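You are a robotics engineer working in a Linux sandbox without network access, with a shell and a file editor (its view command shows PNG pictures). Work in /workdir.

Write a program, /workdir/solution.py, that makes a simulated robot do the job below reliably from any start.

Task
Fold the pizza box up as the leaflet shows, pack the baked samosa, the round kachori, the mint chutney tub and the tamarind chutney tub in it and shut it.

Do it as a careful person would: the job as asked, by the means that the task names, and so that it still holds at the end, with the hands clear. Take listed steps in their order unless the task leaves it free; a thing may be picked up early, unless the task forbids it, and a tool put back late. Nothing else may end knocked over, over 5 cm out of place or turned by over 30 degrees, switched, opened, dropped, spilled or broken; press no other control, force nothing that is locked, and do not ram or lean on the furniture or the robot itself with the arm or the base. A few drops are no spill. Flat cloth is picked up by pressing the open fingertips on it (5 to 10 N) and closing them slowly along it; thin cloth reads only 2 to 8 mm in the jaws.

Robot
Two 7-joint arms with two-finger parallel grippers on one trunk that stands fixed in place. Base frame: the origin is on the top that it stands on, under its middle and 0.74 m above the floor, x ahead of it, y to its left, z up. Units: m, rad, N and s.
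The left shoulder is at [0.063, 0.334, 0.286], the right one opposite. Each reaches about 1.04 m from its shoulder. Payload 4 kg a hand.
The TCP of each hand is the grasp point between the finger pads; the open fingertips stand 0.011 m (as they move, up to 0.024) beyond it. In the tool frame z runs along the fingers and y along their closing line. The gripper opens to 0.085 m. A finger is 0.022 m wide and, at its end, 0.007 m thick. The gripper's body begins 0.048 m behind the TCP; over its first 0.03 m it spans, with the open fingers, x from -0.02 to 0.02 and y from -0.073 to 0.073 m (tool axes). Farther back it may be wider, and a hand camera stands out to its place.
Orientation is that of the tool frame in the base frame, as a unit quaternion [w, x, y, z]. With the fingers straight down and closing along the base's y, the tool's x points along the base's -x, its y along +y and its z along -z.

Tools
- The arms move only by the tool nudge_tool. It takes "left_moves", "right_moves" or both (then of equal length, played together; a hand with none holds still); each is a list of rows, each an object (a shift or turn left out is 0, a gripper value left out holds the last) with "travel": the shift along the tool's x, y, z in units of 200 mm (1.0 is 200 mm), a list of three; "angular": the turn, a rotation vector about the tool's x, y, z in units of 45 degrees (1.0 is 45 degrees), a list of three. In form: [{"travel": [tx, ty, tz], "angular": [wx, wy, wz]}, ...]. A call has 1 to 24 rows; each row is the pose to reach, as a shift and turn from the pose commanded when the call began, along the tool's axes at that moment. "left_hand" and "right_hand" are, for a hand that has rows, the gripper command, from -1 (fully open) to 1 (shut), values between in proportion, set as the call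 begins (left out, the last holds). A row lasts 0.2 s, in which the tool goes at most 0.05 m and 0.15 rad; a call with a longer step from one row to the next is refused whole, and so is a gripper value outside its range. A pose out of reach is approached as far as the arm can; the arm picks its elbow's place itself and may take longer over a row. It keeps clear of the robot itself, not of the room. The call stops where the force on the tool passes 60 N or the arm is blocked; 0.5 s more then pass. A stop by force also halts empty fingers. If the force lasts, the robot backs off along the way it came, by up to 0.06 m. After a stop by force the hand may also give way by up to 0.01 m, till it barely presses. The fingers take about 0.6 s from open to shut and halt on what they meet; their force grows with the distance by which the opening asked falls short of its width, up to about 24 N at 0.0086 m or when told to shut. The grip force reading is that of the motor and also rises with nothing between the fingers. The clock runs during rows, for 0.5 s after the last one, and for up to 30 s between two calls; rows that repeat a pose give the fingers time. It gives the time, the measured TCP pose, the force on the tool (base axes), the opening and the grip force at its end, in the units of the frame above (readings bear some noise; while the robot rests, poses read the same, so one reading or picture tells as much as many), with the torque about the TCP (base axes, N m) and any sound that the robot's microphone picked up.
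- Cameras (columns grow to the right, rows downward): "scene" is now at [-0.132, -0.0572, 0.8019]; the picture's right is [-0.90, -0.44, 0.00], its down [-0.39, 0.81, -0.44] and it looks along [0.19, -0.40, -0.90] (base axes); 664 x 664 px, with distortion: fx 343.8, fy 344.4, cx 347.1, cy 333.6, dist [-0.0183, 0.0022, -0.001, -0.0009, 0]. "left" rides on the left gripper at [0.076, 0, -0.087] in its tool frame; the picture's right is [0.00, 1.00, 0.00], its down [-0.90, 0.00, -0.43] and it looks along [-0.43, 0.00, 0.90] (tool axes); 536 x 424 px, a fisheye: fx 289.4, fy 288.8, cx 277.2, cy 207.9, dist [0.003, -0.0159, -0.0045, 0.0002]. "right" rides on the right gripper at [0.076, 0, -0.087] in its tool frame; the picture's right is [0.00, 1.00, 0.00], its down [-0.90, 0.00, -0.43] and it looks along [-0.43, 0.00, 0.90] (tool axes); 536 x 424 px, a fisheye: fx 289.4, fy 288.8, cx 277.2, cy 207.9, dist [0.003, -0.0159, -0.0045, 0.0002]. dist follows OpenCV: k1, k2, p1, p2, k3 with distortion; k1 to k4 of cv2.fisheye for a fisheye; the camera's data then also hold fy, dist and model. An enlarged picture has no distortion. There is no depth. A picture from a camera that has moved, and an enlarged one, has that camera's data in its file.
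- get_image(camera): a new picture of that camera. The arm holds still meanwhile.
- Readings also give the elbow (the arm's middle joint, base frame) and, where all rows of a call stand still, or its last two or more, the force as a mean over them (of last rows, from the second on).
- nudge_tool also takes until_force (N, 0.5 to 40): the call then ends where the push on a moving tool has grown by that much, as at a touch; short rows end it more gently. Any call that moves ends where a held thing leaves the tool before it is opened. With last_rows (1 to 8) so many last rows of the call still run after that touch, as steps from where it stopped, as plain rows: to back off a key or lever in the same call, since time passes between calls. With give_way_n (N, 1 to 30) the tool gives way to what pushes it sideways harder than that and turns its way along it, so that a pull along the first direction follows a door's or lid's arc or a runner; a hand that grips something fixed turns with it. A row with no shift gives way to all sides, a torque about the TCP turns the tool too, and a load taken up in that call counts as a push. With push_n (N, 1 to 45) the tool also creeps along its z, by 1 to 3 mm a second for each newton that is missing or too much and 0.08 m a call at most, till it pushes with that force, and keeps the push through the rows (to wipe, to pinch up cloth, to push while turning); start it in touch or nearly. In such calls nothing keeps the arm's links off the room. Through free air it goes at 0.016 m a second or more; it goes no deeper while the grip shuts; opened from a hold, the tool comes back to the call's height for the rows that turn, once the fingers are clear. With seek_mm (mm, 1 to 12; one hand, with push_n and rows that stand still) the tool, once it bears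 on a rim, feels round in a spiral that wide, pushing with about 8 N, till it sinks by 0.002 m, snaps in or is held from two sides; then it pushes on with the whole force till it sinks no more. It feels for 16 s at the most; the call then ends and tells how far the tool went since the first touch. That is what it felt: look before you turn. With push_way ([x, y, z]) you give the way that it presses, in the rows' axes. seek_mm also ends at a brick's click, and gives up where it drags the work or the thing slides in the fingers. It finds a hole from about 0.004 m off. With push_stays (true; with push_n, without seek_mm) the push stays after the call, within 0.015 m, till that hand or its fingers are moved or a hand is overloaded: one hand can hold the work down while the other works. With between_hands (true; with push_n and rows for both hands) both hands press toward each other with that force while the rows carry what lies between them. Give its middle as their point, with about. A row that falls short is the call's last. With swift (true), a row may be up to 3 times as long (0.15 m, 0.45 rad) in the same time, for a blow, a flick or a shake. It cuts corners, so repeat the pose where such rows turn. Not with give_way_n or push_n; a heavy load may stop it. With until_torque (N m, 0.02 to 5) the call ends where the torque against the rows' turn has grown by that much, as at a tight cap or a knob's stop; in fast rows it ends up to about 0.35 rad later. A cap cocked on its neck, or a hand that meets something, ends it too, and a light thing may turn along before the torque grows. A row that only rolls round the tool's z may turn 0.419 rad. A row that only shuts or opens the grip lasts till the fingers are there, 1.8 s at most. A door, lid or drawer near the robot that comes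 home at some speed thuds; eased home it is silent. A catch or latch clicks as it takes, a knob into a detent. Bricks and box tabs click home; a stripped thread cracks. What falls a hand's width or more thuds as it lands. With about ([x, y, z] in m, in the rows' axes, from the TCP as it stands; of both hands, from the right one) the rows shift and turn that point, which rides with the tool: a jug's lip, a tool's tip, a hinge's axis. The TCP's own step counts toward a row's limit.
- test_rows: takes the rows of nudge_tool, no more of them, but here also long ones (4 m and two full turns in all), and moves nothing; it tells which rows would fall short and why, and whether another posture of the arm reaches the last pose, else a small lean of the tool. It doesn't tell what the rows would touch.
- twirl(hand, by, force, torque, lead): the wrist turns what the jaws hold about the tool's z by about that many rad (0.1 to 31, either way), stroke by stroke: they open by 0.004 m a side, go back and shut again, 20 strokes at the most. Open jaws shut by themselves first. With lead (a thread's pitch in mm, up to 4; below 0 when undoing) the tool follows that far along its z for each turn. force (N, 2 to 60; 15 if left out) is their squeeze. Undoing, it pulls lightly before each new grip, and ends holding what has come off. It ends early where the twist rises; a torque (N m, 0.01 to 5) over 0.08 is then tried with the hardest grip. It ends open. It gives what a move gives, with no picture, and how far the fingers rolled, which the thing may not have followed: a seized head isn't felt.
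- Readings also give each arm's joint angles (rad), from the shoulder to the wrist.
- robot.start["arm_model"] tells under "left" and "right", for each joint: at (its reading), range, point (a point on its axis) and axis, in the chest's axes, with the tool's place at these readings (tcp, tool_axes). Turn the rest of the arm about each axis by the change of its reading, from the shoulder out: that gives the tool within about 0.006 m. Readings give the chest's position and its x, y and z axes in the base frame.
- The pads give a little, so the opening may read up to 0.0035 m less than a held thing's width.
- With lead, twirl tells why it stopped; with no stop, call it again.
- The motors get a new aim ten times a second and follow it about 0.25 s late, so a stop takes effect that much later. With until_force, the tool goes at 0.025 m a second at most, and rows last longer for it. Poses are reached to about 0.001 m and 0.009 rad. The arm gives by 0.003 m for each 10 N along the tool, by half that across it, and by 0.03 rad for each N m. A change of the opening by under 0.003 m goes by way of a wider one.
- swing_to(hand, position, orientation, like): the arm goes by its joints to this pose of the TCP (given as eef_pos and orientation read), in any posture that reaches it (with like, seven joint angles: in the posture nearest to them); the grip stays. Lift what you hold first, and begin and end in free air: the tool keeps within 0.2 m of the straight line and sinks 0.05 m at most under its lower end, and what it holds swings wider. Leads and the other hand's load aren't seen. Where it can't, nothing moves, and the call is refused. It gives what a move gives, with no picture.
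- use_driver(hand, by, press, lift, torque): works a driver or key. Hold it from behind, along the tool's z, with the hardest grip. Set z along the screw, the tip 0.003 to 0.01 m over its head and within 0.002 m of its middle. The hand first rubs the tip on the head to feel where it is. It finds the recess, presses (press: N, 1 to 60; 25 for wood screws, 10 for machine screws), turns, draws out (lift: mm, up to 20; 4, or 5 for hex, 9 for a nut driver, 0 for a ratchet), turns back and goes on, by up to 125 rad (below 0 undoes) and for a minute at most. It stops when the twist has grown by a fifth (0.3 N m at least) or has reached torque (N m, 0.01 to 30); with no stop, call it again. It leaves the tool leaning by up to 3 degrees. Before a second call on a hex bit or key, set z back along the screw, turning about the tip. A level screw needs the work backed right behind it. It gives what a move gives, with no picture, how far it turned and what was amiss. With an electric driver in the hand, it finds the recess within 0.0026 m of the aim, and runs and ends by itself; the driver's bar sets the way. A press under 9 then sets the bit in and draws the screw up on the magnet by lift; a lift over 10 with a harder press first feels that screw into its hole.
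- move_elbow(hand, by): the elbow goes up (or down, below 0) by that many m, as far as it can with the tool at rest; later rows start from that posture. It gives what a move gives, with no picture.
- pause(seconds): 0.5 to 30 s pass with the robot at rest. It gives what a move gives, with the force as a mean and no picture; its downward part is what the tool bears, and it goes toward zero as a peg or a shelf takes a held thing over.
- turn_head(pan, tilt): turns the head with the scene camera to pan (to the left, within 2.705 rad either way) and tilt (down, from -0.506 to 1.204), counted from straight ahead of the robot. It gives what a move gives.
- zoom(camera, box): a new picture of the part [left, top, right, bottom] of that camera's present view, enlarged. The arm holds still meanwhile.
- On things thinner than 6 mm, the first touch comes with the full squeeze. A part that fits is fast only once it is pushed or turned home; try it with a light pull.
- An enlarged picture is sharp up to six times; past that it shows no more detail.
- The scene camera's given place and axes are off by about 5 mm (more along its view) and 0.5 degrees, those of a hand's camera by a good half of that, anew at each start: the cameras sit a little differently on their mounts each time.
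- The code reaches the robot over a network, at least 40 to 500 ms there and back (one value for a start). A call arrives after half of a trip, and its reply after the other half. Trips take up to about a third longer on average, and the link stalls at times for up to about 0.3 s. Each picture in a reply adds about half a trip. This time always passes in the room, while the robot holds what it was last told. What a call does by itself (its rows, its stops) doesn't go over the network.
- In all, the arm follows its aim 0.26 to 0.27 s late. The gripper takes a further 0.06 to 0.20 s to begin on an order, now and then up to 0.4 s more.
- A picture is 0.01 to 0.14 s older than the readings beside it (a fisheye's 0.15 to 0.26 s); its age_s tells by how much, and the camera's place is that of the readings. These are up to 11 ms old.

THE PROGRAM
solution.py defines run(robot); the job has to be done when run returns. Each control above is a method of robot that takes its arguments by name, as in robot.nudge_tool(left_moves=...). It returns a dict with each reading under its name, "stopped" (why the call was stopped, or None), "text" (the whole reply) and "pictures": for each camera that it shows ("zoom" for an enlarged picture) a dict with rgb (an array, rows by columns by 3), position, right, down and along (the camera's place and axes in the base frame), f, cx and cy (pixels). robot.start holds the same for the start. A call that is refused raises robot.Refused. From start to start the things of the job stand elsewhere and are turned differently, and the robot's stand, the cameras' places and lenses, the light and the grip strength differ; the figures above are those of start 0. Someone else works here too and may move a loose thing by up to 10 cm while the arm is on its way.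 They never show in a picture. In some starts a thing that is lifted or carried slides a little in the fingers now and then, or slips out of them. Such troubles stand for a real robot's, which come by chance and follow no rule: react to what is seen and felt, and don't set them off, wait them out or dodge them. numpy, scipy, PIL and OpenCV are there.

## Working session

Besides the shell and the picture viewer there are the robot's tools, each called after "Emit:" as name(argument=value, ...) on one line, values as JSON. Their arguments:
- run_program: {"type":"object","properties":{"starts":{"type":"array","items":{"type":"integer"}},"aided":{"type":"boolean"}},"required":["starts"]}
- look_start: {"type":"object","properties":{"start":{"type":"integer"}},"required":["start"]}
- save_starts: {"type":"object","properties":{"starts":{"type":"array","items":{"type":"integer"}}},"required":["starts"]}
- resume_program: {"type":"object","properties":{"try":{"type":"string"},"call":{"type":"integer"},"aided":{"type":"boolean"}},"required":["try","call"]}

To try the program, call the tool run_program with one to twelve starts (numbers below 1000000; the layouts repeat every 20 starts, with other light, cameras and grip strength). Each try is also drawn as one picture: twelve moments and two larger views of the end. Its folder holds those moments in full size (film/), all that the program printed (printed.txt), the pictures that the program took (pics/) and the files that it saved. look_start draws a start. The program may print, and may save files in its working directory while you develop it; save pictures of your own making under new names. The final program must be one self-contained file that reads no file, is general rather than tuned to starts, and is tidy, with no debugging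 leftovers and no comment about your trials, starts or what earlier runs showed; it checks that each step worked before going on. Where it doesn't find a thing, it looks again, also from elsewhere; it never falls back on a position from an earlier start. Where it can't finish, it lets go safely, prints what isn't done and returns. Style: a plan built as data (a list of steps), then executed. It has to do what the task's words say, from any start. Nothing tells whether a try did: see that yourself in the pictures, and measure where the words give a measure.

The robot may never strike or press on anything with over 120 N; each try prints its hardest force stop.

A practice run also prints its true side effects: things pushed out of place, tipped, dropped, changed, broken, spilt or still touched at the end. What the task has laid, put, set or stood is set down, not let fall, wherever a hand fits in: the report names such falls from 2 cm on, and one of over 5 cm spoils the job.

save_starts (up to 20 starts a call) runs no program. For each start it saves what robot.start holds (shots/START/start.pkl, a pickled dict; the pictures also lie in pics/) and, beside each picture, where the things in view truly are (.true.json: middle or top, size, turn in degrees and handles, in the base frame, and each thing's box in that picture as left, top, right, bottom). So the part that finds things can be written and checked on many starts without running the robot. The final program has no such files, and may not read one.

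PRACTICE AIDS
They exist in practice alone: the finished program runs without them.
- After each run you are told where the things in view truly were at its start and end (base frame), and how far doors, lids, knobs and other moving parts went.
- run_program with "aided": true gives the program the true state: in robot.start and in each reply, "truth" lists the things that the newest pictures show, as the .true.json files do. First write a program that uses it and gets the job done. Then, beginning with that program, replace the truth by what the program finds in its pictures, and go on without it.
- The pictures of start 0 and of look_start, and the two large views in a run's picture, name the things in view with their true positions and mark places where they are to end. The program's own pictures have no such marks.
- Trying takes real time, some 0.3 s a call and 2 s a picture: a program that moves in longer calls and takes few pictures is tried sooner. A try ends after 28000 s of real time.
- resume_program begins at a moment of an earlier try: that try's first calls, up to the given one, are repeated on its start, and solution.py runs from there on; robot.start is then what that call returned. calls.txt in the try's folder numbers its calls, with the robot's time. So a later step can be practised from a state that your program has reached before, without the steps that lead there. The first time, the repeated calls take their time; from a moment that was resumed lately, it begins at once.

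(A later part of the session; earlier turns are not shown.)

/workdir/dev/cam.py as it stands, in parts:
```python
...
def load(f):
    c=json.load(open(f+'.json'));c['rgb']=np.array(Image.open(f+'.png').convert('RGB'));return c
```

```bash
cd /workdir; cat dev/aid.py dev/truescene.py dev/e8.py dev/e9.py dev/x.sh dev/fake.py dev/build.sh dev/cam.py dev/mont.py
```

```text
# ---------------------------------------------------------------- development only
import time
np.set_printoptions(precision=4, suppress=True, linewidth=220)
SHORT = {"left lid wing": "left wing", "right lid wing": "right wing", "lid flap": "flap"}
TRUTH = {}


def absorb(reply):
    for thing in reply.get("truth") or []:
        TRUTH[thing["name"]] = thing


def true_box():
    b = TRUTH["pizza box"]
    return Box(shift(*b["centre"][:2]) @ rz(b["yaw"]),
               {SHORT.get(n[10:], n[10:]): t["now"] for n, t in TRUTH.items() if n.startswith("pizza box ") and "now" in t})


def brief(name):
    return "".join(word[0] for word in name.split())


def note(self, tag, hand=None, *extra):
    if hand:
        absorb(self.rig.robot.get_image(camera=hand))
    b, t = true_box(), TRUTH["pizza box"]
    text = " ".join(f"{brief(n)}={a:.0f}" for n, a in b.angles.items() if abs(a) > 1.5)
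    off = inv(shift(*self.box.pose[:2, 3]) @ rz(heading(self.box.pose))) @ b.pose
    line_ = f"{self.rig.reading['time_s']:.0f}s {tag}: {text} | off {off[:2,3]*1000} {heading(off):.1f} tilt {t['tilt']}"
    if hand:
        line_ += f" F {(b.pose[:3,:3].T @ self.rig.force(hand)).round(1)} H {self.rig.force(OTHER[hand])[2]} w {self.rig.opening(hand)}"
    print(line_, *[np.round(e, 4) for e in extra], self.rig.heard)
    self.rig.heard = ""


Job.note = note
_team = Job.team_up


def team(self, *a, **k):
    t0 = time.process_time()
    r = _team(self, *a, **k)
    p = inv(self.box.pose) @ self.rig.pose(self.holder)
    print("  team", r, "holder", place(p, (0, 0, 0.024)).round(3), (-p[:3, 2]).round(2), "cpu %.1f" % (time.process_time() - t0))
    return r


Job.team_up = team
_call = Rig.call
COUNT = [0]


def call(self, tool, **k):
    t0 = time.time()
    r = _call(self, tool, **k)
    hand = k.get("hand") or ("left" if "left_moves" in k else "right")
    B = true_box().pose if "pizza box" in TRUTH else np.eye(4)
    p = inv(B) @ self.pose(hand)
    with open("log.txt", "a") as f:
        print(f"{self.reading['time_s']:.1f} rt{time.time()-t0:.1f} {tool[:5]} {hand[0]} n{len(k.get(hand+'_moves',[]))} {k.get('until_force','')}",
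              "tip", (1000 * place(p, (0, 0, tip_length(self.opening(hand))))).round(1), "F", (B[:3, :3].T @ self.force(hand)).round(1),
              "O", (B[:3, :3].T @ self.force(OTHER[hand])).round(1), "w", self.opening(hand), (r or "")[:70], file=f)
    return r


Rig.call = call

ARM_MODEL = {'left': {'at': [0.47909, 0.54873, 1.05086, 1.37811, -0.47194, 1.47952, -2.59391], 'range': [[-3.05433, 3.05433], [-2.19911, 2.19911], [-3.05433, 3.05433], [0.03491, 2.53073], [-3.05433, 3.05433], [-2.04204, 2.04204], [-3.05433, 3.05433]], 'point': [[0.06, 0.33, -0.1283], [0.0625, 0.3348, 0.0], [0.1628, 0.2899, 0.1795], [0.2629, 0.2343, 0.3562], [0.4429, 0.3373, 0.3343], [0.5331, 0.3921, 0.3247], [0.5332, 0.3919, 0.1572]], 'axis': [[0.0, 0.0, -1.0], [0.4609, 0.8875, 0.0], [0.4628, -0.2404, 0.8532], [-0.4282, 0.7822, 0.4526], [0.8504, 0.5182, -0.0909], [-0.5203, 0.854, -0.0002], [0.0004, 0.0, -1.0]], 'slides': [False, False, False, False, False, False, False], 'tcp': [0.5333, 0.3919, 0.0152], 'tool_axes': [[-1.0, 0.0004, -0.0004], [0.0004, 1.0, 0.0], [0.0004, 0.0, -1.0]]}, 'right': {'at': [0.74613, 0.37001, -0.05742, 1.53135, 0.02147, 1.24058, 2.3349], 'range': [[-3.05433, 3.05433], [-2.19911, 2.19911], [-3.05433, 3.05433], [0.03491, 2.53073], [-3.05433, 3.05433], [-2.04204, 2.04204], [-3.05433, 3.05433]], 'point': [[0.06, -0.33, -0.1283], [0.0636, -0.3339, 0.0], [0.1238, -0.287, 0.1962], [0.1751, -0.2309, 0.3925], [0.307, -0.0841, 0.3251], [0.3762, -0.0116, 0.2908], [0.3761, -0.0114, 0.1233]], 'axis': [[0.0, 0.0, 1.0], [-0.6788, 0.7343, 0.0], [-0.2655, -0.2454, -0.9323], [-0.7169, 0.6969, 0.0207], [-0.6546, -0.6831, 0.324], [-0.7219, 0.692, 0.0003], [0.0001, -0.0004, 1.0]], 'slides': [False, False, False, False, False, False, False], 'tcp': [0.3761, -0.0114, -0.0188], 'tool_axes':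 [[-1.0, 0.0002, 0.0001], [0.0002, 1.0, 0.0004], [-0.0001, 0.0004, -1.0]]}}
_init = Rig.__init__


def init(self, robot):
    if "arm_model" not in robot.start:
        robot.start["arm_model"] = ARM_MODEL
        print("resumed")
    _init(self, robot)
    self.width = {hand: min(OPEN, self.opening(hand)) for hand in HANDS}


Rig.__init__ = init


class Scene:
    def __init__(self, rig):
        absorb(rig.robot.start)
        for cam in ("scene", "left", "right"):
            if len(TRUTH) < 99: absorb(rig.robot.get_image(camera=cam))
        self.box = true_box()
        pts = [t["centre"] for n, t in TRUTH.items() if not n.startswith("pizza box") and "centre" in t and t["size"][0] < 0.1]
        self.pts = np.array(pts + [(9, 9, 9)])

    def distance(self, points, skip=()):
        return norm(points[..., None, :] - self.pts, axis=-1).min(-1) - 0.033


def run(robot):
    job = Job(robot)
    def do(f, *a):
        print("--", f.__name__, *[x for x in a if isinstance(x, str)])
        f(*a)
        job.scene.box = true_box()
    try:
        goal = shift(0.335, -0.24) if abs(heading(job.box.pose)) < 90 else shift(0.335, -0.49) @ rz(180)
        do(job.drag, goal)
        if abs(wrap(heading(job.box.pose) - heading(goal))) > 4:
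            do(job.drag, goal, (0.04, -0.06))
        for n in ("right side", "left side"):
            do(job.fold_side, n)
        for n in ("right back ear", "left back ear", "left front ear", "right front ear"):
            do(job.fold_ear, n)
        do(job.raise_front)
        do(job.roll_front)
    except Failed as e:
        print("FAILED", e)
    job.let_go()
    job.note("end", "right")


def run(robot):
    job = Job(robot)
    def do(f, *a):
        print("--", f.__name__, *[x for x in a if isinstance(x, str)])
        f(*a)
        job.scene.box = true_box()
    try:
        do(job.carry_box, shift(0.34, -0.235))
        for n in ("left front ear", "right front ear"):
            do(job.fold_ear, n)
        do(job.raise_front)
        do(job.roll_front)
        if job.box.angles["inner wall"] > 75:
            do(job.raise_lid)
    except Failed as e:
        print("FAILED", e)
    job.let_go()
    job.note("end", "right")
#!/bin/bash
# dev/x.sh files... : experiment build
cd /workdir; cat dev/src/[0-6]*.py "$@" > solution.py; python3 -m py_compile solution.py
# kinematic stand-in for the robot: checks code paths and planning without the simulator
import pickle, json, glob, sys, re
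import numpy as np
class Fake:
    class Refused(Exception): pass
    def __init__(s, S, start):
        s.S=S; s.start=pickle.load(open(f'/workdir/shots/{start}/start.pkl','rb')); s.r=dict(s.start); s.rows=0
        s.truth=[t for f in glob.glob(f'/workdir/shots/{start}/pics/*.true.json') for t in json.load(open(f))['things']]
        s.start['truth']=s.truth; s.rig=S['Rig'](s); s.aim=dict(s.rig.aim); s.q={h:s.rig.joints(h) for h in S['HANDS']}
        for h in s.q: s.set(h,s.aim[h])
        s.start=dict(s.r,truth=s.truth)
    def set(s,h,P):
        S=s.S;arm=s.rig.arms[h]
        q,e,m=arm.follow(s.q[h],np.array([[P,P]]));s.q[h]=q[0,-1];s.aim[h]=P
        if m[0,-1]>0.006: print('   fake: miss',h,m[0,-1].round(3),s.q[h].round(2))
        x,y,z,w=S['Rotation'].from_matrix(P[:3,:3]).as_quat()
        s.r.update({h+'_eef_pos':list(P[:3,3]),h+'_orientation':[w,x,y,z],h+'_joint angles':list(s.q[h]),h+'_elbow':list(e[0,-1])})
    def nudge_tool(s,**k):
        S=s.S;stopped=None
        for h in S['HANDS']:
            rows=k.get(h+'_moves')
            if not rows: continue
            assert len(rows)<=24
            A=s.aim[h];last=A
            if 'until_force' in k: rows=rows[:max(1,int(len(rows)*0.55))];stopped="changed by as much as was asked; row's line"
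            for r in rows:
                P=A@S['frame'](S['turn_of'](np.array(r['angular'])*np.pi/4),np.array(r['travel'])*0.2)
                D=np.linalg.inv(last)@P
                assert np.linalg.norm(D[:3,3])<=0.0501 and np.linalg.norm(S['vector_of'](D[:3,:3]))<=0.1501,(D,)
                s.set(h,P);last=P;s.r['time_s']+=0.2
            s.r[h+'_ft_force']=[0,0,30.]
        s.r['time_s']+=0.8
        return dict(s.r,stopped=stopped,text='')
    def move_elbow(s,hand,by):
        arm=s.rig.arms[hand];P=s.aim[hand];q=s.q[hand]
        for i in range(60):
            pose,pts,ax=arm.forward(q[None]);J=np.concatenate([np.cross(ax[0],pose[0,:3,3]-pts[0]),ax[0]],1).T
            n=np.linalg.svd(J)[2][-1];dz=np.cross(ax[0,:3],pts[0,3]-pts[0,:3])[:,2]@n[:3]
            q=arm.follow(q+np.clip(dz*3,-0.05,0.05)*n,np.array([[P]]))[0][0,0]
        s.q[hand]=q;s.set(hand,P);s.r['time_s']+=2
        return dict(s.r,stopped=None,text='')
    def pause(s,seconds): return dict(s.r,stopped=None,text='')
    def get_image(s,camera): return dict(truth=s.truth,pictures={camera:s.start['pictures'][camera]})
if __name__=='__main__':
    src=open('/workdir/solution.py').read().replace('job.scene.box = true_box()','pass').replace('> 2.5:','> -99:').replace('< 0.08 / reach','< -99')
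    S={};exec(src,S)
    S['Job'].note=lambda *a:None
    for st in sys.argv[1:]:
        S['TRUTH'].clear();f=Fake(S,st);print('start',st)
        try: S['run'](f)
        except S['Failed'] as e: print('FAILED',e)
        print('time',f.r['time_s'])
import json,numpy as np,cv2
from PIL import Image
def proj(c,P):
    d=np.asarray(P,float)-np.array(c['position']);v=np.stack([d@c['right'],d@c['down'],d@c['along']],-1)
    k=c.get('dist')
    if k is None:
        return np.stack([c['cx']+c['f']*v[...,0]/v[...,2],c['cy']+c['f']*v[...,1]/v[...,2]],-1)
    if len(k)==4:
        r=np.hypot(v[...,0],v[...,1])+1e-12;th=np.arctan2(r,v[...,2])
        td=th*(1+k[0]*th**2+k[1]*th**4+k[2]*th**6+k[3]*th**8)
        return np.stack([c['cx']+c['f']*v[...,0]*td/r,c['cy']+c['fy']*v[...,1]*td/r],-1)
    x,y=v[...,0]/v[...,2],v[...,1]/v[...,2];r2=x*x+y*y;g=1+k[0]*r2+k[1]*r2**2+k[4]*r2**3
    return np.stack([c['cx']+c['f']*(x*g+2*k[2]*x*y+k[3]*(r2+2*x*x)),c['cy']+c['fy']*(y*g+k[2]*(r2+2*y*y)+2*k[3]*x*y)],-1)
def load(f):
    c=json.load(open(f+'.json'));c['rgb']=np.array(Image.open(f+'.png').convert('RGB'));return c
import sys,numpy as np
from PIL import Image,ImageDraw
# usage: mont.py cols size files...
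cols=int(sys.argv[1]);S=int(sys.argv[2]);fs=sys.argv[3:]
ims=[Image.open(f).convert('RGB') for f in fs]
ims=[i.resize((S,int(S*i.height/i.width))) for i in ims]
H=max(i.height for i in ims);rows=(len(ims)+cols-1)//cols
M=Image.new('RGB',(cols*S,rows*H))
for k,(i,f) in enumerate(zip(ims,fs)):
    ImageDraw.Draw(i).text((3,3),f.split('/')[-1][:-4],fill=(255,255,0));M.paste(i,(k%cols*S,k//cols*H))
M.save('/workdir/my/a.png')cat: dev/build.sh: No such file or directory
```

View /workdir/my/leaf.png

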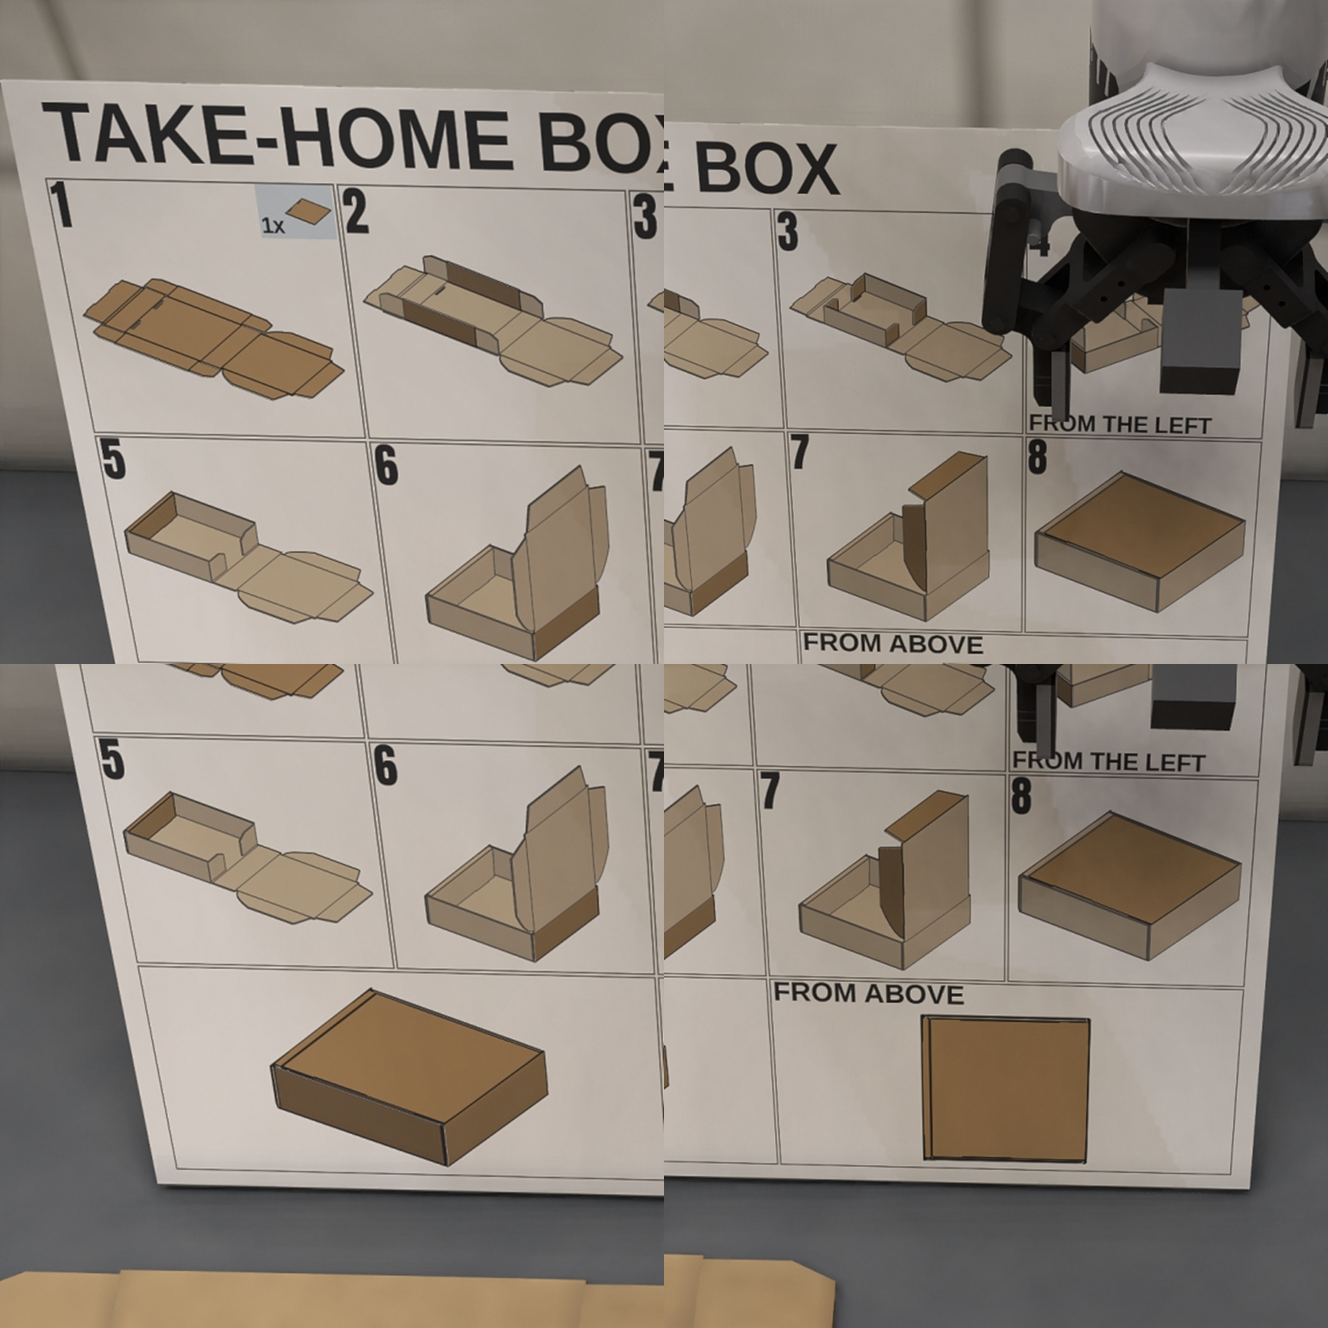

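```bash
cd /workdir; ls runs; for r in 025_start3 026_start3 027_start3; do echo == $r; cat runs/$r/printed.txt | cut -c1-200 | head -70; done
```

```text
002_start11
003_start0
004_start0
005_start0
006_start0
007_start0
008_start7
009_start7
010_start7
011_start7
012_start7
013_start7
014_start7
015_start0
016_start3
017_start3
018_start3
019_start3
020_start3
021_start3
022_start3
023_start3
024_start3
025_start2
025_start3
026_start3
027_start3
== 025_start3
-- drag
17s pressed:  | off [ 0. -0.] 0.0 tilt 0 F [-0.2  2.8  9.1] H -0.6 w 0.0855 
20s dragged:  | off [ 68.0227 -12.2849] 5.0 tilt 0 F [-2.3  0.4  9.3] H 0.1 w 0.0855 
22s off:  | off [-22.   9.] 1.0 tilt 0 F [-0.5  0.2  0.5] H 0.1 w 0.0853 
-- fold_side right side
  team ('right', (0, 0, 0, 1)) holder [-0.036 -0.008  0.007] [-0.23  0.42  0.88] cpu 0.9
36s caught: rs=2 | off [ 0.9824 -1.0173] -0.0 tilt 0 F [11.7  1.  -0.3] H 35.8 w 0.0 0.0512 -0.005 
39s scrubbed: rs=10 | off [ 0.9649 -2.0171] -0.0 tilt 0 F [0.  0.3 0.5] H 36.1 w 0.0 
42s lifted: rs=66 | off [ 0.9649 -2.0171] -0.0 tilt 0 F [ 3.8 -0.1  0.1] H 35.0 w 0.0 
44s crushed: rs=151 rfe=-40 rbe=-40 | off [ 0.9649 -2.0171] -0.0 tilt 0 F [ 4.6  0.2 30.1] H 35.4 w 0.0 
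47s released: rs=79 rfe=-32 rbe=-32 | off [ 0.9649 -2.0171] -0.0 tilt 0 F [ 0.1 -0.6  0.8] H 35.5 w 0.0 
-- fold_side left side
  team ('left', (-0.06, 0, 0, 1)) holder [0.005 0.008 0.009] [ 0.31 -0.54  0.79] cpu 5.8
72s caught: rs=79 rfe=-32 rbe=-32 | off [0.0175 0.9998] -0.0 tilt 0 F [-10.4   2.1   4.6] H 48.1 w 0.0001 0.0507 -0.0029 
74s scrubbed: rs=79 rfe=-32 rbe=-32 ls=4 | off [0.0175 0.9998] -0.0 tilt 0 F [-0.1  1.4  3.6] H 48.1 w 0.0001 
77s lifted: rs=79 rfe=-32 rbe=-32 ls=62 | off [0.0175 0.9998] -0.0 tilt 0 F [-5.9 -1.1  2.6] H 47.5 w 0.0001 
79s crushed: rs=79 rfe=-32 rbe=-32 ls=151 lfe=-39 lbe=-39 | off [0.0175 0.9998] -0.0 tilt 0 F [-9.6 11.2 26.1] H 47.7 w 0.0001 
83s released: rs=79 rfe=-32 rbe=-32 ls=80 lfe=-28 lbe=-28 | off [0.0175 0.9998] -0.0 tilt 0 F [ 0.5  0.3 -1.1] H 47.1 w 0.0001 
-- fold_ear right back ear
  team ('left', (0, -1)) holder [0.006 0.007 0.009] [ 0.31 -0.54  0.79] cpu 0.1
95s swept: rs=80 rfe=-32 rbe=140 ls=80 lfe=-28 lbe=-28 | off [-0.0175 -0.9998] -0.0 tilt 0 F [ 0.3 -0.  -0.6] H 47.1 w 0.0438 
97s pinched: rs=90 rfe=-32 rbe=172 ls=80 lfe=-28 lbe=-28 | off [-0.0175 -0.9998] -0.0 tilt 0 F [0.3 0.6 0.3] H 47.8 w 0.0082 
100s released: rs=78 rfe=-32 rbe=91 ls=80 lfe=-28 lbe=-28 | off [-0.0175 -0.9998] -0.0 tilt 0 F [ 0.5  0.2 -0.4] H 47.0 w 0.0438 
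-- fold_ear left back ear
  team ('left', (0, 1)) holder [0.006 0.008 0.009] [ 0.31 -0.54  0.79] cpu 0.1
110s swept: rs=78 rfe=-32 rbe=91 ls=80 lfe=-28 lbe=143 | off [0. 0.] -0.0 tilt 0 F [ 0.6  0.4 -0.2] H 47.5 w 0.0438 
111s pinched: rs=78 rfe=-32 rbe=91 ls=89 lfe=-28 lbe=172 | off [0. 0.] -0.0 tilt 0 F [ 1.9 -2.1 -0.4] H 47.0 w 0.0085 
114s released: rs=78 rfe=-32 rbe=91 ls=80 lfe=-28 lbe=92 | off [0. 0.] -0.0 tilt 0 F [ 0.1  0.7 -0.8] H 47.5 w 0.0444 
-- fold_ear left front ear
FAILED the hands have no room for this
116s end: rs=78 rfe=-32 rbe=91 ls=80 lfe=-28 lbe=92 | off [0. 0.] -0.0 tilt 0 F [-0.3 -0.2  0.2] H 0.2 w 0.0 
== 026_start3
-- carry_box
135s carried: rs=79 rfe=-32 rbe=91 ls=79 lfe=-27 lbe=92 | off [ 4. -1.] 0.0 tilt 0 F [-0.5 -0.3  0.3] H 0.0 w 0.0399 
-- fold_ear left front ear
  team ('right', (34, 1)) holder [-0.047 -0.007  0.005] [0.21 0.15 0.97] cpu 0.4
150s swept: rs=79 rfe=-32 rbe=91 ls=76 lfe=138 lbe=92 | off [ 0. -1.] 0.0 tilt 0 F [-0.1 -1.2  1. ] H 44.4 w 0.0444 
151s pinched: rs=79 rfe=-32 rbe=91 ls=89 lfe=172 lbe=92 | off [ 0. -1.] 0.0 tilt 0 F [3.7 2.9 0. ] H 43.6 w 0.008 
154s released: rs=79 rfe=-32 rbe=91 ls=76 lfe=92 lbe=92 | off [ 0. -1.] 0.0 tilt 0 F [ 0.4 -0.6  0. ] H 44.0 w 0.0435 
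-- fold_ear right front ear
  team ('right', (12, 1)) holder [-0.047 -0.006  0.005] [0.21 0.15 0.97] cpu 0.1
161s swept: rs=77 rfe=138 rbe=91 ls=76 lfe=92 lbe=92 | off [0. 0.] 0.0 tilt 0 F [-0.7 -1.   0.3] H 43.8 w 0.0439 
163s pinched: rs=90 rfe=172 rbe=91 ls=76 lfe=92 lbe=92 | off [0. 0.] 0.0 tilt 0 F [-1.7  1.9  5.4] H 45.2 w 0.0081 
167s released: rs=78 rfe=92 rbe=91 ls=76 lfe=92 lbe=92 | off [0. 0.] 0.0 tilt 0 F [-0.1  0.  -0.4] H 44.3 w 0.0448 
-- raise_front
  team ('right', (0, 0, 0, 1)) holder [-0.047 -0.006  0.005] [0.21 0.15 0.97] cpu 0.1
171s caught: rs=78 rfe=92 rbe=91 ls=76 lfe=92 lbe=92 | off [ 0. -1.] 0.0 tilt 0 F [ -3.  -12.9   8.5] H 44.2 w 0.0 0.1069 -0.0029 
173s scrubbed: rs=78 rfe=92 rbe=91 ls=76 lfe=92 lbe=92 | off [0. 0.] 0.0 tilt 0 F [-0.2  2.1  6.5] H 44.3 w 0.0 
176s lifted: fw=56 wt=10 iw=10 rs=78 rfe=92 rbe=91 ls=76 lfe=92 lbe=92 | off [ 0. -1.] 0.0 tilt 0 F [ 0.5 -2.   0.8] H 44.2 w 0.0 
177s up: fw=92 wt=8 iw=7 rs=78 rfe=99 rbe=91 ls=76 lfe=97 lbe=92 | off [ 0. -1.] 0.0 tilt 0 F [ 0.4 -1.6  1.2] H 44.3 w 0.0 
179s released: fw=44 rs=78 rfe=92 rbe=91 ls=76 lfe=92 lbe=92 | off [ 0. -1.] 0.0 tilt 0 F [ 0.3 -0.3  0. ] H 43.9 w 0.0 
-- roll_front
  team ('right', (0, 0, 1)) holder [0.009 0.045 0.007] [-0.4   0.25  0.88] cpu 0.4
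199s up: fw=84 wt=4 iw=3 rs=78 rfe=92 rbe=91 ls=76 lfe=92 lbe=92 | off [0. 1.] 0.0 tilt 0 F [ 0.7 -1.3  0.7] H 39.3 w 0.0357 
200s over: fw=95 wt=57 iw=14 rs=78 rfe=120 rbe=91 ls=78 lfe=120 lbe=92 | off [0. 1.] 0.0 tilt 0 F [-0.3  2.5 19.2] H 38.1 w 0.0375 
202s down: fw=85 wt=84 iw=7 rs=86 rfe=105 rbe=91 ls=86 lfe=108 lbe=92 | off [0. 1.] 0.0 tilt 0 F [ 1.6 -1.8  7. ] H 39.5 w 0.0409 
204s pinched: fw=82 wt=91 iw=9 rs=89 rfe=100 rbe=91 ls=90 lfe=103 lbe=92 | off [0. 1.] 0.0 tilt 0 F [-1.1  0.5 15. ] H 39.0 w 0.0342 
FAILED the right hand did not arrive: stopped in row 3 (right hand): the held thing left the tool; the commanded pose is now the measured one
207s end: fw=84 wt=87 iw=7 rs=88 rfe=100 rbe=91 ls=88 lfe=102 lbe=92 | off [0. 1.] 0.0 tilt 0 F [-0.4 -0.5  6.2] H 0.1 w 0.0344 
== 027_start3
-- carry_box
135s carried: rs=79 rfe=-32 rbe=91 ls=80 lfe=-27 lbe=92 | off [ 4. -1.] 0.0 tilt 0 F [-0.7 -0.1  0. ] H 0.0 w 0.0399 
-- fold_ear left front ear
  team ('right', (34, 1)) holder [-0.047 -0.007  0.005] [0.21 0.15 0.97] cpu 0.4
149s swept: rs=79 rfe=-32 rbe=91 ls=77 lfe=138 lbe=92 | off [ 0. -1.] 0.0 tilt 0 F [-0.1 -1.   1. ] H 42.8 w 0.0441 
151s released: rs=79 rfe=-32 rbe=91 ls=74 lfe=70 lbe=92 | off [ 0. -1.] 0.0 tilt 0 F [0.9 0.2 0.4] H 42.3 w 0.0441 
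-- fold_ear right front ear
  team ('right', (12, 1)) holder [-0.047 -0.006  0.005] [0.21 0.15 0.97] cpu 0.1
157s swept: rs=80 rfe=137 rbe=91 ls=74 lfe=70 lbe=92 | off [0. 0.] 0.0 tilt 0 F [-0.7 -1.2  0.4] H 42.1 w 0.0448 
159s released: rs=77 rfe=69 rbe=91 ls=74 lfe=70 lbe=92 | off [0. 0.] 0.0 tilt 0 F [ 1.4 -0.6  0.8] H 43.1 w 0.0445 
-- raise_front
  team ('right', (0, 0, 0, 1)) holder [-0.007  0.021  0.007] [0.38 0.25 0.89] cpu 0.5
170s caught: rs=77 rfe=69 rbe=91 ls=74 lfe=70 lbe=92 | off [0. 0.] 0.0 tilt 0 F [-1.  -9.1  5. ] H 41.0 w 0.0 0.1063 -0.0025 
173s scrubbed: rs=77 rfe=69 rbe=91 ls=74 lfe=70 lbe=92 | off [0. 0.] 0.0 tilt 0 F [0.9 0.  0.3] H 40.2 w 0.0 
175s lifted: fw=51 wt=13 iw=12 rs=72 rfe=74 rbe=91 ls=71 lfe=73 lbe=92 | off [0. 0.] 0.0 tilt 0 F [ 0.8 -4.   4. ] H 40.9 w 0.0 
177s up: fw=96 wt=37 iw=19 rs=73 rfe=112 rbe=91 ls=73 lfe=112 lbe=92 | off [0. 0.] 0.0 tilt 0 F [ 1.7 -0.1  5.5] H 40.0 w 0.0 
179s over: fw=95 wt=44 iw=29 rs=77 rfe=118 rbe=91 ls=77 lfe=118 lbe=92 | off [0. 0.] 0.0 tilt 0 F [-1.4  3.3 19.6] H 40.5 w 0.0 
181s released: fw=49 wt=21 iw=11 rs=77 rfe=76 rbe=91 ls=77 lfe=76 lbe=92 | off [0. 0.] 0.0 tilt 0 F [-0.5  0.1  0.3] H 40.7 w 0.0 
-- roll_front
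  team ('right', (0, 0, 1)) holder [-0.007  0.021  0.007] [0.38 0.25 0.89] cpu 0.1
186s over: fw=89 wt=48 iw=31 rs=79 rfe=105 rbe=91 ls=78 lfe=106 lbe=92 | off [0. 0.] 0.0 tilt 0 F [0.7 2.5 8.4] H 40.0 w 0.0488 
188s astride: fw=92 wt=44 iw=38 rs=80 rfe=104 rbe=91 ls=80 lfe=105 lbe=92 | off [0. 0.] 0.0 tilt 0 F [0.7 0.5 8.1] H 40.7 w 0.0502 
189s down: fw=91 wt=44 iw=38 rs=80 rfe=101 rbe=91 ls=80 lfe=102 lbe=92 | off [0. 0.] 0.0 tilt 0 F [-2.4 -2.4 13.6] H 40.1 w 0.041 
190s down: fw=87 wt=40 iw=54 rs=81 rfe=95 rbe=91 ls=81 lfe=96 lbe=92 | off [0. 0.] 0.0 tilt 0 F [ 1.2  0.  16.1] H 40.5 w 0.0405 
192s pinched: fw=83 wt=30 iw=75 rs=82 rfe=88 rbe=91 ls=82 lfe=88 lbe=92 | off [0. 0.] 0.0 tilt 0 F [ 1.8  5.7 16.2] H 40.5 w 0.0406 
194s opened: fw=84 wt=40 iw=60 rs=81 rfe=88 rbe=91 ls=81 lfe=88 lbe=92 | off [0. 0.] 0.0 tilt 0 F [-0.8  0.8  5.3] H 41.3 w 0.046 
196s released: fw=52 wt=23 iw=38 rs=79 rfe=79 rbe=91 ls=78 lfe=78 lbe=92 | off [0. 0.] 0.0 tilt 0 F [0.6 0.4 0. ] H 40.6 w 0.0416 
199s end: fw=50 wt=24 iw=39 rs=79 rfe=78 rbe=91 ls=78 lfe=77 lbe=92 | off [ 1. -1.] 0.0 tilt 0 F [ 0.2 -0.1 -0.5] H -0.2 w 0.0393 
```

```bash
cd /workdir; python3 -c "
import mujoco; print(mujoco.__version__)
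import json,glob
for f in glob.glob('shots/3/pics/*.true.json')[:1]:
    for t in json.load(open(f))['things']:
        if t['name'].startswith('pizza') : print({k:v for k,v in t.items() if k not in ('box',)})
" | cut -c1-420; cat runs/027_start3/log.txt | tail -32 | cut -c1-150
```

```text
3.10.0
{'name': 'pizza box', 'centre': [0.246, -0.214, 0.002], 'size': [0.183, 0.193, 0.003], 'yaw': -4.0, 'tilt': 0, 'foot_top_z': [0.0, 0.003]}
{'name': 'pizza box inside', 'top': [0.246, -0.212, 0.003], 'size': [0.156, 0.156], 'yaw': -4.0}
{'name': 'pizza box right lid wing', 'centre': [0.369, 0.021, 0.002], 'handles': [[0.385, 0.032, 0.002]], 'moves': 'turns', 'axis': [-0.07, -1.0, 0.0], 'pivot': [0.349, 0.019, 0.002], 'now': 0.0, 'shut_open': [90.0, 0.0]}
{'name': 'pizza box right back ear', 'centre': [0.371, -0.1, 0.002], 'handles': [[0.368, -0.078, 0.002]], 'moves': 'turns', 'axis': [1.0, -0.07, 0.0], 'pivot': [0.37, -0.129, 0.002], 'now': 0.0, 'shut_open': [90.0, 0.0]}
{'name': 'pizza box lid', 'centre': [0.262, 0.025, 0.002], 'moves': 'turns', 'axis': [1.0, -0.07, 0.0], 'pivot': [0.256, -0.066, 0.002], 'now': 0.0, 'shut_open': [90.0, 0.0]}
{'name': 'pizza box back wall', 'centre': [0.254, -0.092, 0.002], 'moves': 'turns', 'axis': [1.0, -0.07, 0.0], 'pivot': [0.252, -0.117, 0.002], 'now': -0.0, 'shut_open': [90.0, 0.0]}
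{'name': 'pizza box lid flap', 'centre': [0.27, 0.137, 0.002], 'handles': [[0.271, 0.151, 0.002]], 'moves': 'turns', 'axis': [1.0, -0.07, 0.0], 'pivot': [0.268, 0.116, 0.002], 'now': 0.0, 'shut_open': [90.0, 0.0]}
{'name': 'pizza box right side', 'centre': [0.363, -0.222, 0.002], 'moves': 'turns', 'axis': [-0.07, -1.0, 0.0], 'pivot': [0.337, -0.22, 0.002], 'now': 0.0, 'shut_open': [90.0, 0.0]}
{'name': 'pizza box left lid wing', 'centre': [0.156, 0.036, 0.002], 'handles': [[0.141, 0.049, 0.002]], 'moves': 'turns', 'axis': [0.07, 1.0, 0.0], 'pivot': [0.175, 0.031, 0.002], 'now': 0.0, 'shut_open': [90.0, 0.0]}
{'name': 'pizza box left back ear', 'centre': [0.137, -0.084, 0.002], 'handles': [[0.149, -0.063, 0.002]], 'moves': 'turns', 'axis': [1.0, -0.07, 0.0], 'pivot': [0.135, -0.112, 0.002], 'now': 0.0, 'shut_open': [90.0, 0.0]}
141.7 rt1.8 nudge l n1  tip [-46.8  -6.4   4.9] F [-1.9  4.3 42.6] O [0.3 0.  0.7] w 0.0 
145.5 rt8.9 nudge r n16  tip [-163.9 -129.3   80.8] F [ 0.  -0.8 -0.5] O [-2.8  2.9 42.6] w 0.0441 
146.6 rt3.6 nudge r n2  tip [-163.7 -131.1   22.7] F [-0.2 -0.1 -0.1] O [-2.9  2.2 41.8] w 0.0441 
149.4 rt6.9 nudge r n11  tip [-84.9 -66.8  22.1] F [-0.1 -1.   1. ] O [-2.3  3.  42.8] w 0.0441 
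151.3 rt4.8 nudge r n6  tip [ -83.5 -120.3   81.6] F [0.9 0.2 0.4] O [-2.2  3.4 42.3] w 0.0441 
153.6 rt5.2 nudge r n6  tip [ 165.1 -131.3   78.1] F [-0.2 -0.4  0.1] O [-2.2  4.  42.3] w 0.0441 
154.6 rt3.2 nudge r n2  tip [ 164.2 -131.3   19.5] F [-0.3 -0.1 -0.2] O [-2.3  3.3 42. ] w 0.0441 
157.4 rt7.0 nudge r n11  tip [ 81.8 -66.8  22.6] F [-0.7 -1.2  0.4] O [-2.4  3.8 42.1] w 0.0448 
159.3 rt4.5 nudge r n6  tip [  82.6 -118.    78.9] F [ 1.4 -0.6  0.8] O [-2.2  3.3 43.1] w 0.0445 
161.4 rt3.0 nudge l n6  tip [-48.8  -1.7  82.6] F [-1.   0.3  1.3] O [0.2 0.3 0.6] w 0.0 
162.8 rt2.0 nudge l n2  tip [-6.6 19.7 82.8] F [-0.9 -0.2  0.8] O [-0.4  1.4  0.1] w 0.0 
164.4 rt3.8 nudge l n5  tip [-7.5 21.4  7.4] F [-1.9  4.7 17.1] O [ 0.1  0.1 -0.2] w 0.0 
165.6 rt2.5 nudge l n3  tip [-7.5 21.5  7.1] F [-2.7  7.6 39. ] O [-0.5  0.7  0.1] w 0.0 
166.4 rt1.6 nudge l n1  tip [-7.4 21.4  7.2] F [-1.8  0.6 39.8] O [ 0.1 -0.1  0. ] w 0.0 
167.6 rt2.7 nudge r n3  tip [  -2.6 -219.5   82.2] F [0.  0.1 0.2] O [-1.3  1.2 42. ] w 0.0 
169.2 rt4.0 nudge r n5  tip [  -1.6 -219.9    0. ] F [-0.6  0.9  9.8] O [-0.7  0.7 40.3] w 0.0 
170.4 rt3.0 nudge r n3  tip [  -0.3 -214.     0. ] F [-1.  -9.1  5. ] O [-1.7  1.3 41. ] w 0.0 
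172.9 rt6.5 nudge r n9  tip [  -0.1 -220.     0.2] F [0.9 0.  0.3] O [-1.1  1.  40.2] w 0.0 
175.4 rt6.2 nudge r n9  tip [   0.5 -154.9   92.4] F [ 0.8 -4.   4. ] O [-1.6  1.2 40.9] w 0.0 
177.3 rt5.0 nudge r n6  tip [  0.9 -70.   73.5] F [ 1.7 -0.1  5.5] O [-1.9  0.7 40. ] w 0.0 
178.8 rt3.7 nudge r n4  tip [  1.5 -69.3  62.5] F [-1.4  3.3 19.6] O [-1.8  0.2 40.5] w 0.0 
180.9 rt5.6 nudge r n7  tip [   1.7 -159.6  119.8] F [-0.5  0.1  0.3] O [-1.1  0.8 40.7] w 0.0 
184.1 rt6.5 nudge r n12  tip [   0.7 -183.6  121.9] F [0.1 0.7 0.4] O [-2.1  0.4 39.9] w 0.0465 
186.3 rt5.8 nudge r n8  tip [ -0.4 -82.   58.7] F [0.7 2.5 8.4] O [-1.6  0.3 40. ] w 0.0488 
187.8 rt3.4 nudge r n4  tip [  0.  -75.8  45.4] F [0.7 0.5 8.1] O [-1.9  1.  40.7] w 0.0502 
189.1 rt3.3 nudge r n3  tip [  1.2 -83.3  34.2] F [-2.4 -2.4 13.6] O [-2.1  0.8 40.1] w 0.041 
190.2 rt2.1 nudge r n2  tip [  1.1 -86.8  29.2] F [ 1.2  0.  16.1] O [-1.1  1.1 40.5] w 0.0405 
192.1 rt3.9 nudge r n6  tip [  1.  -90.9  23.4] F [ 1.8  5.7 16.2] O [-0.6  0.3 40.5] w 0.0406 
194.4 rt4.0 nudge r n3  tip [  1.2 -90.5  25.3] F [-0.8  0.8  5.3] O [-1.7  0.3 41.3] w 0.046 
195.5 rt2.5 nudge r n2  tip [ -0.  -96.1  86.2] F [0.6 0.4 0. ] O [-0.7  0.6 40.6] w 0.0416 
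197.4 rt4.9 nudge l n6  tip [-5.3 19.9 84.9] F [-0.2  0.4 -1. ] O [0.7 0.3 0.6] w 0.0 
199.2 rt3.9 move_ l n0  tip [-5.8 19.7 84.7] F [ 0.5  0.8 -0.2] O [ 0.2 -0.1 -0.5] w 0.0 
```

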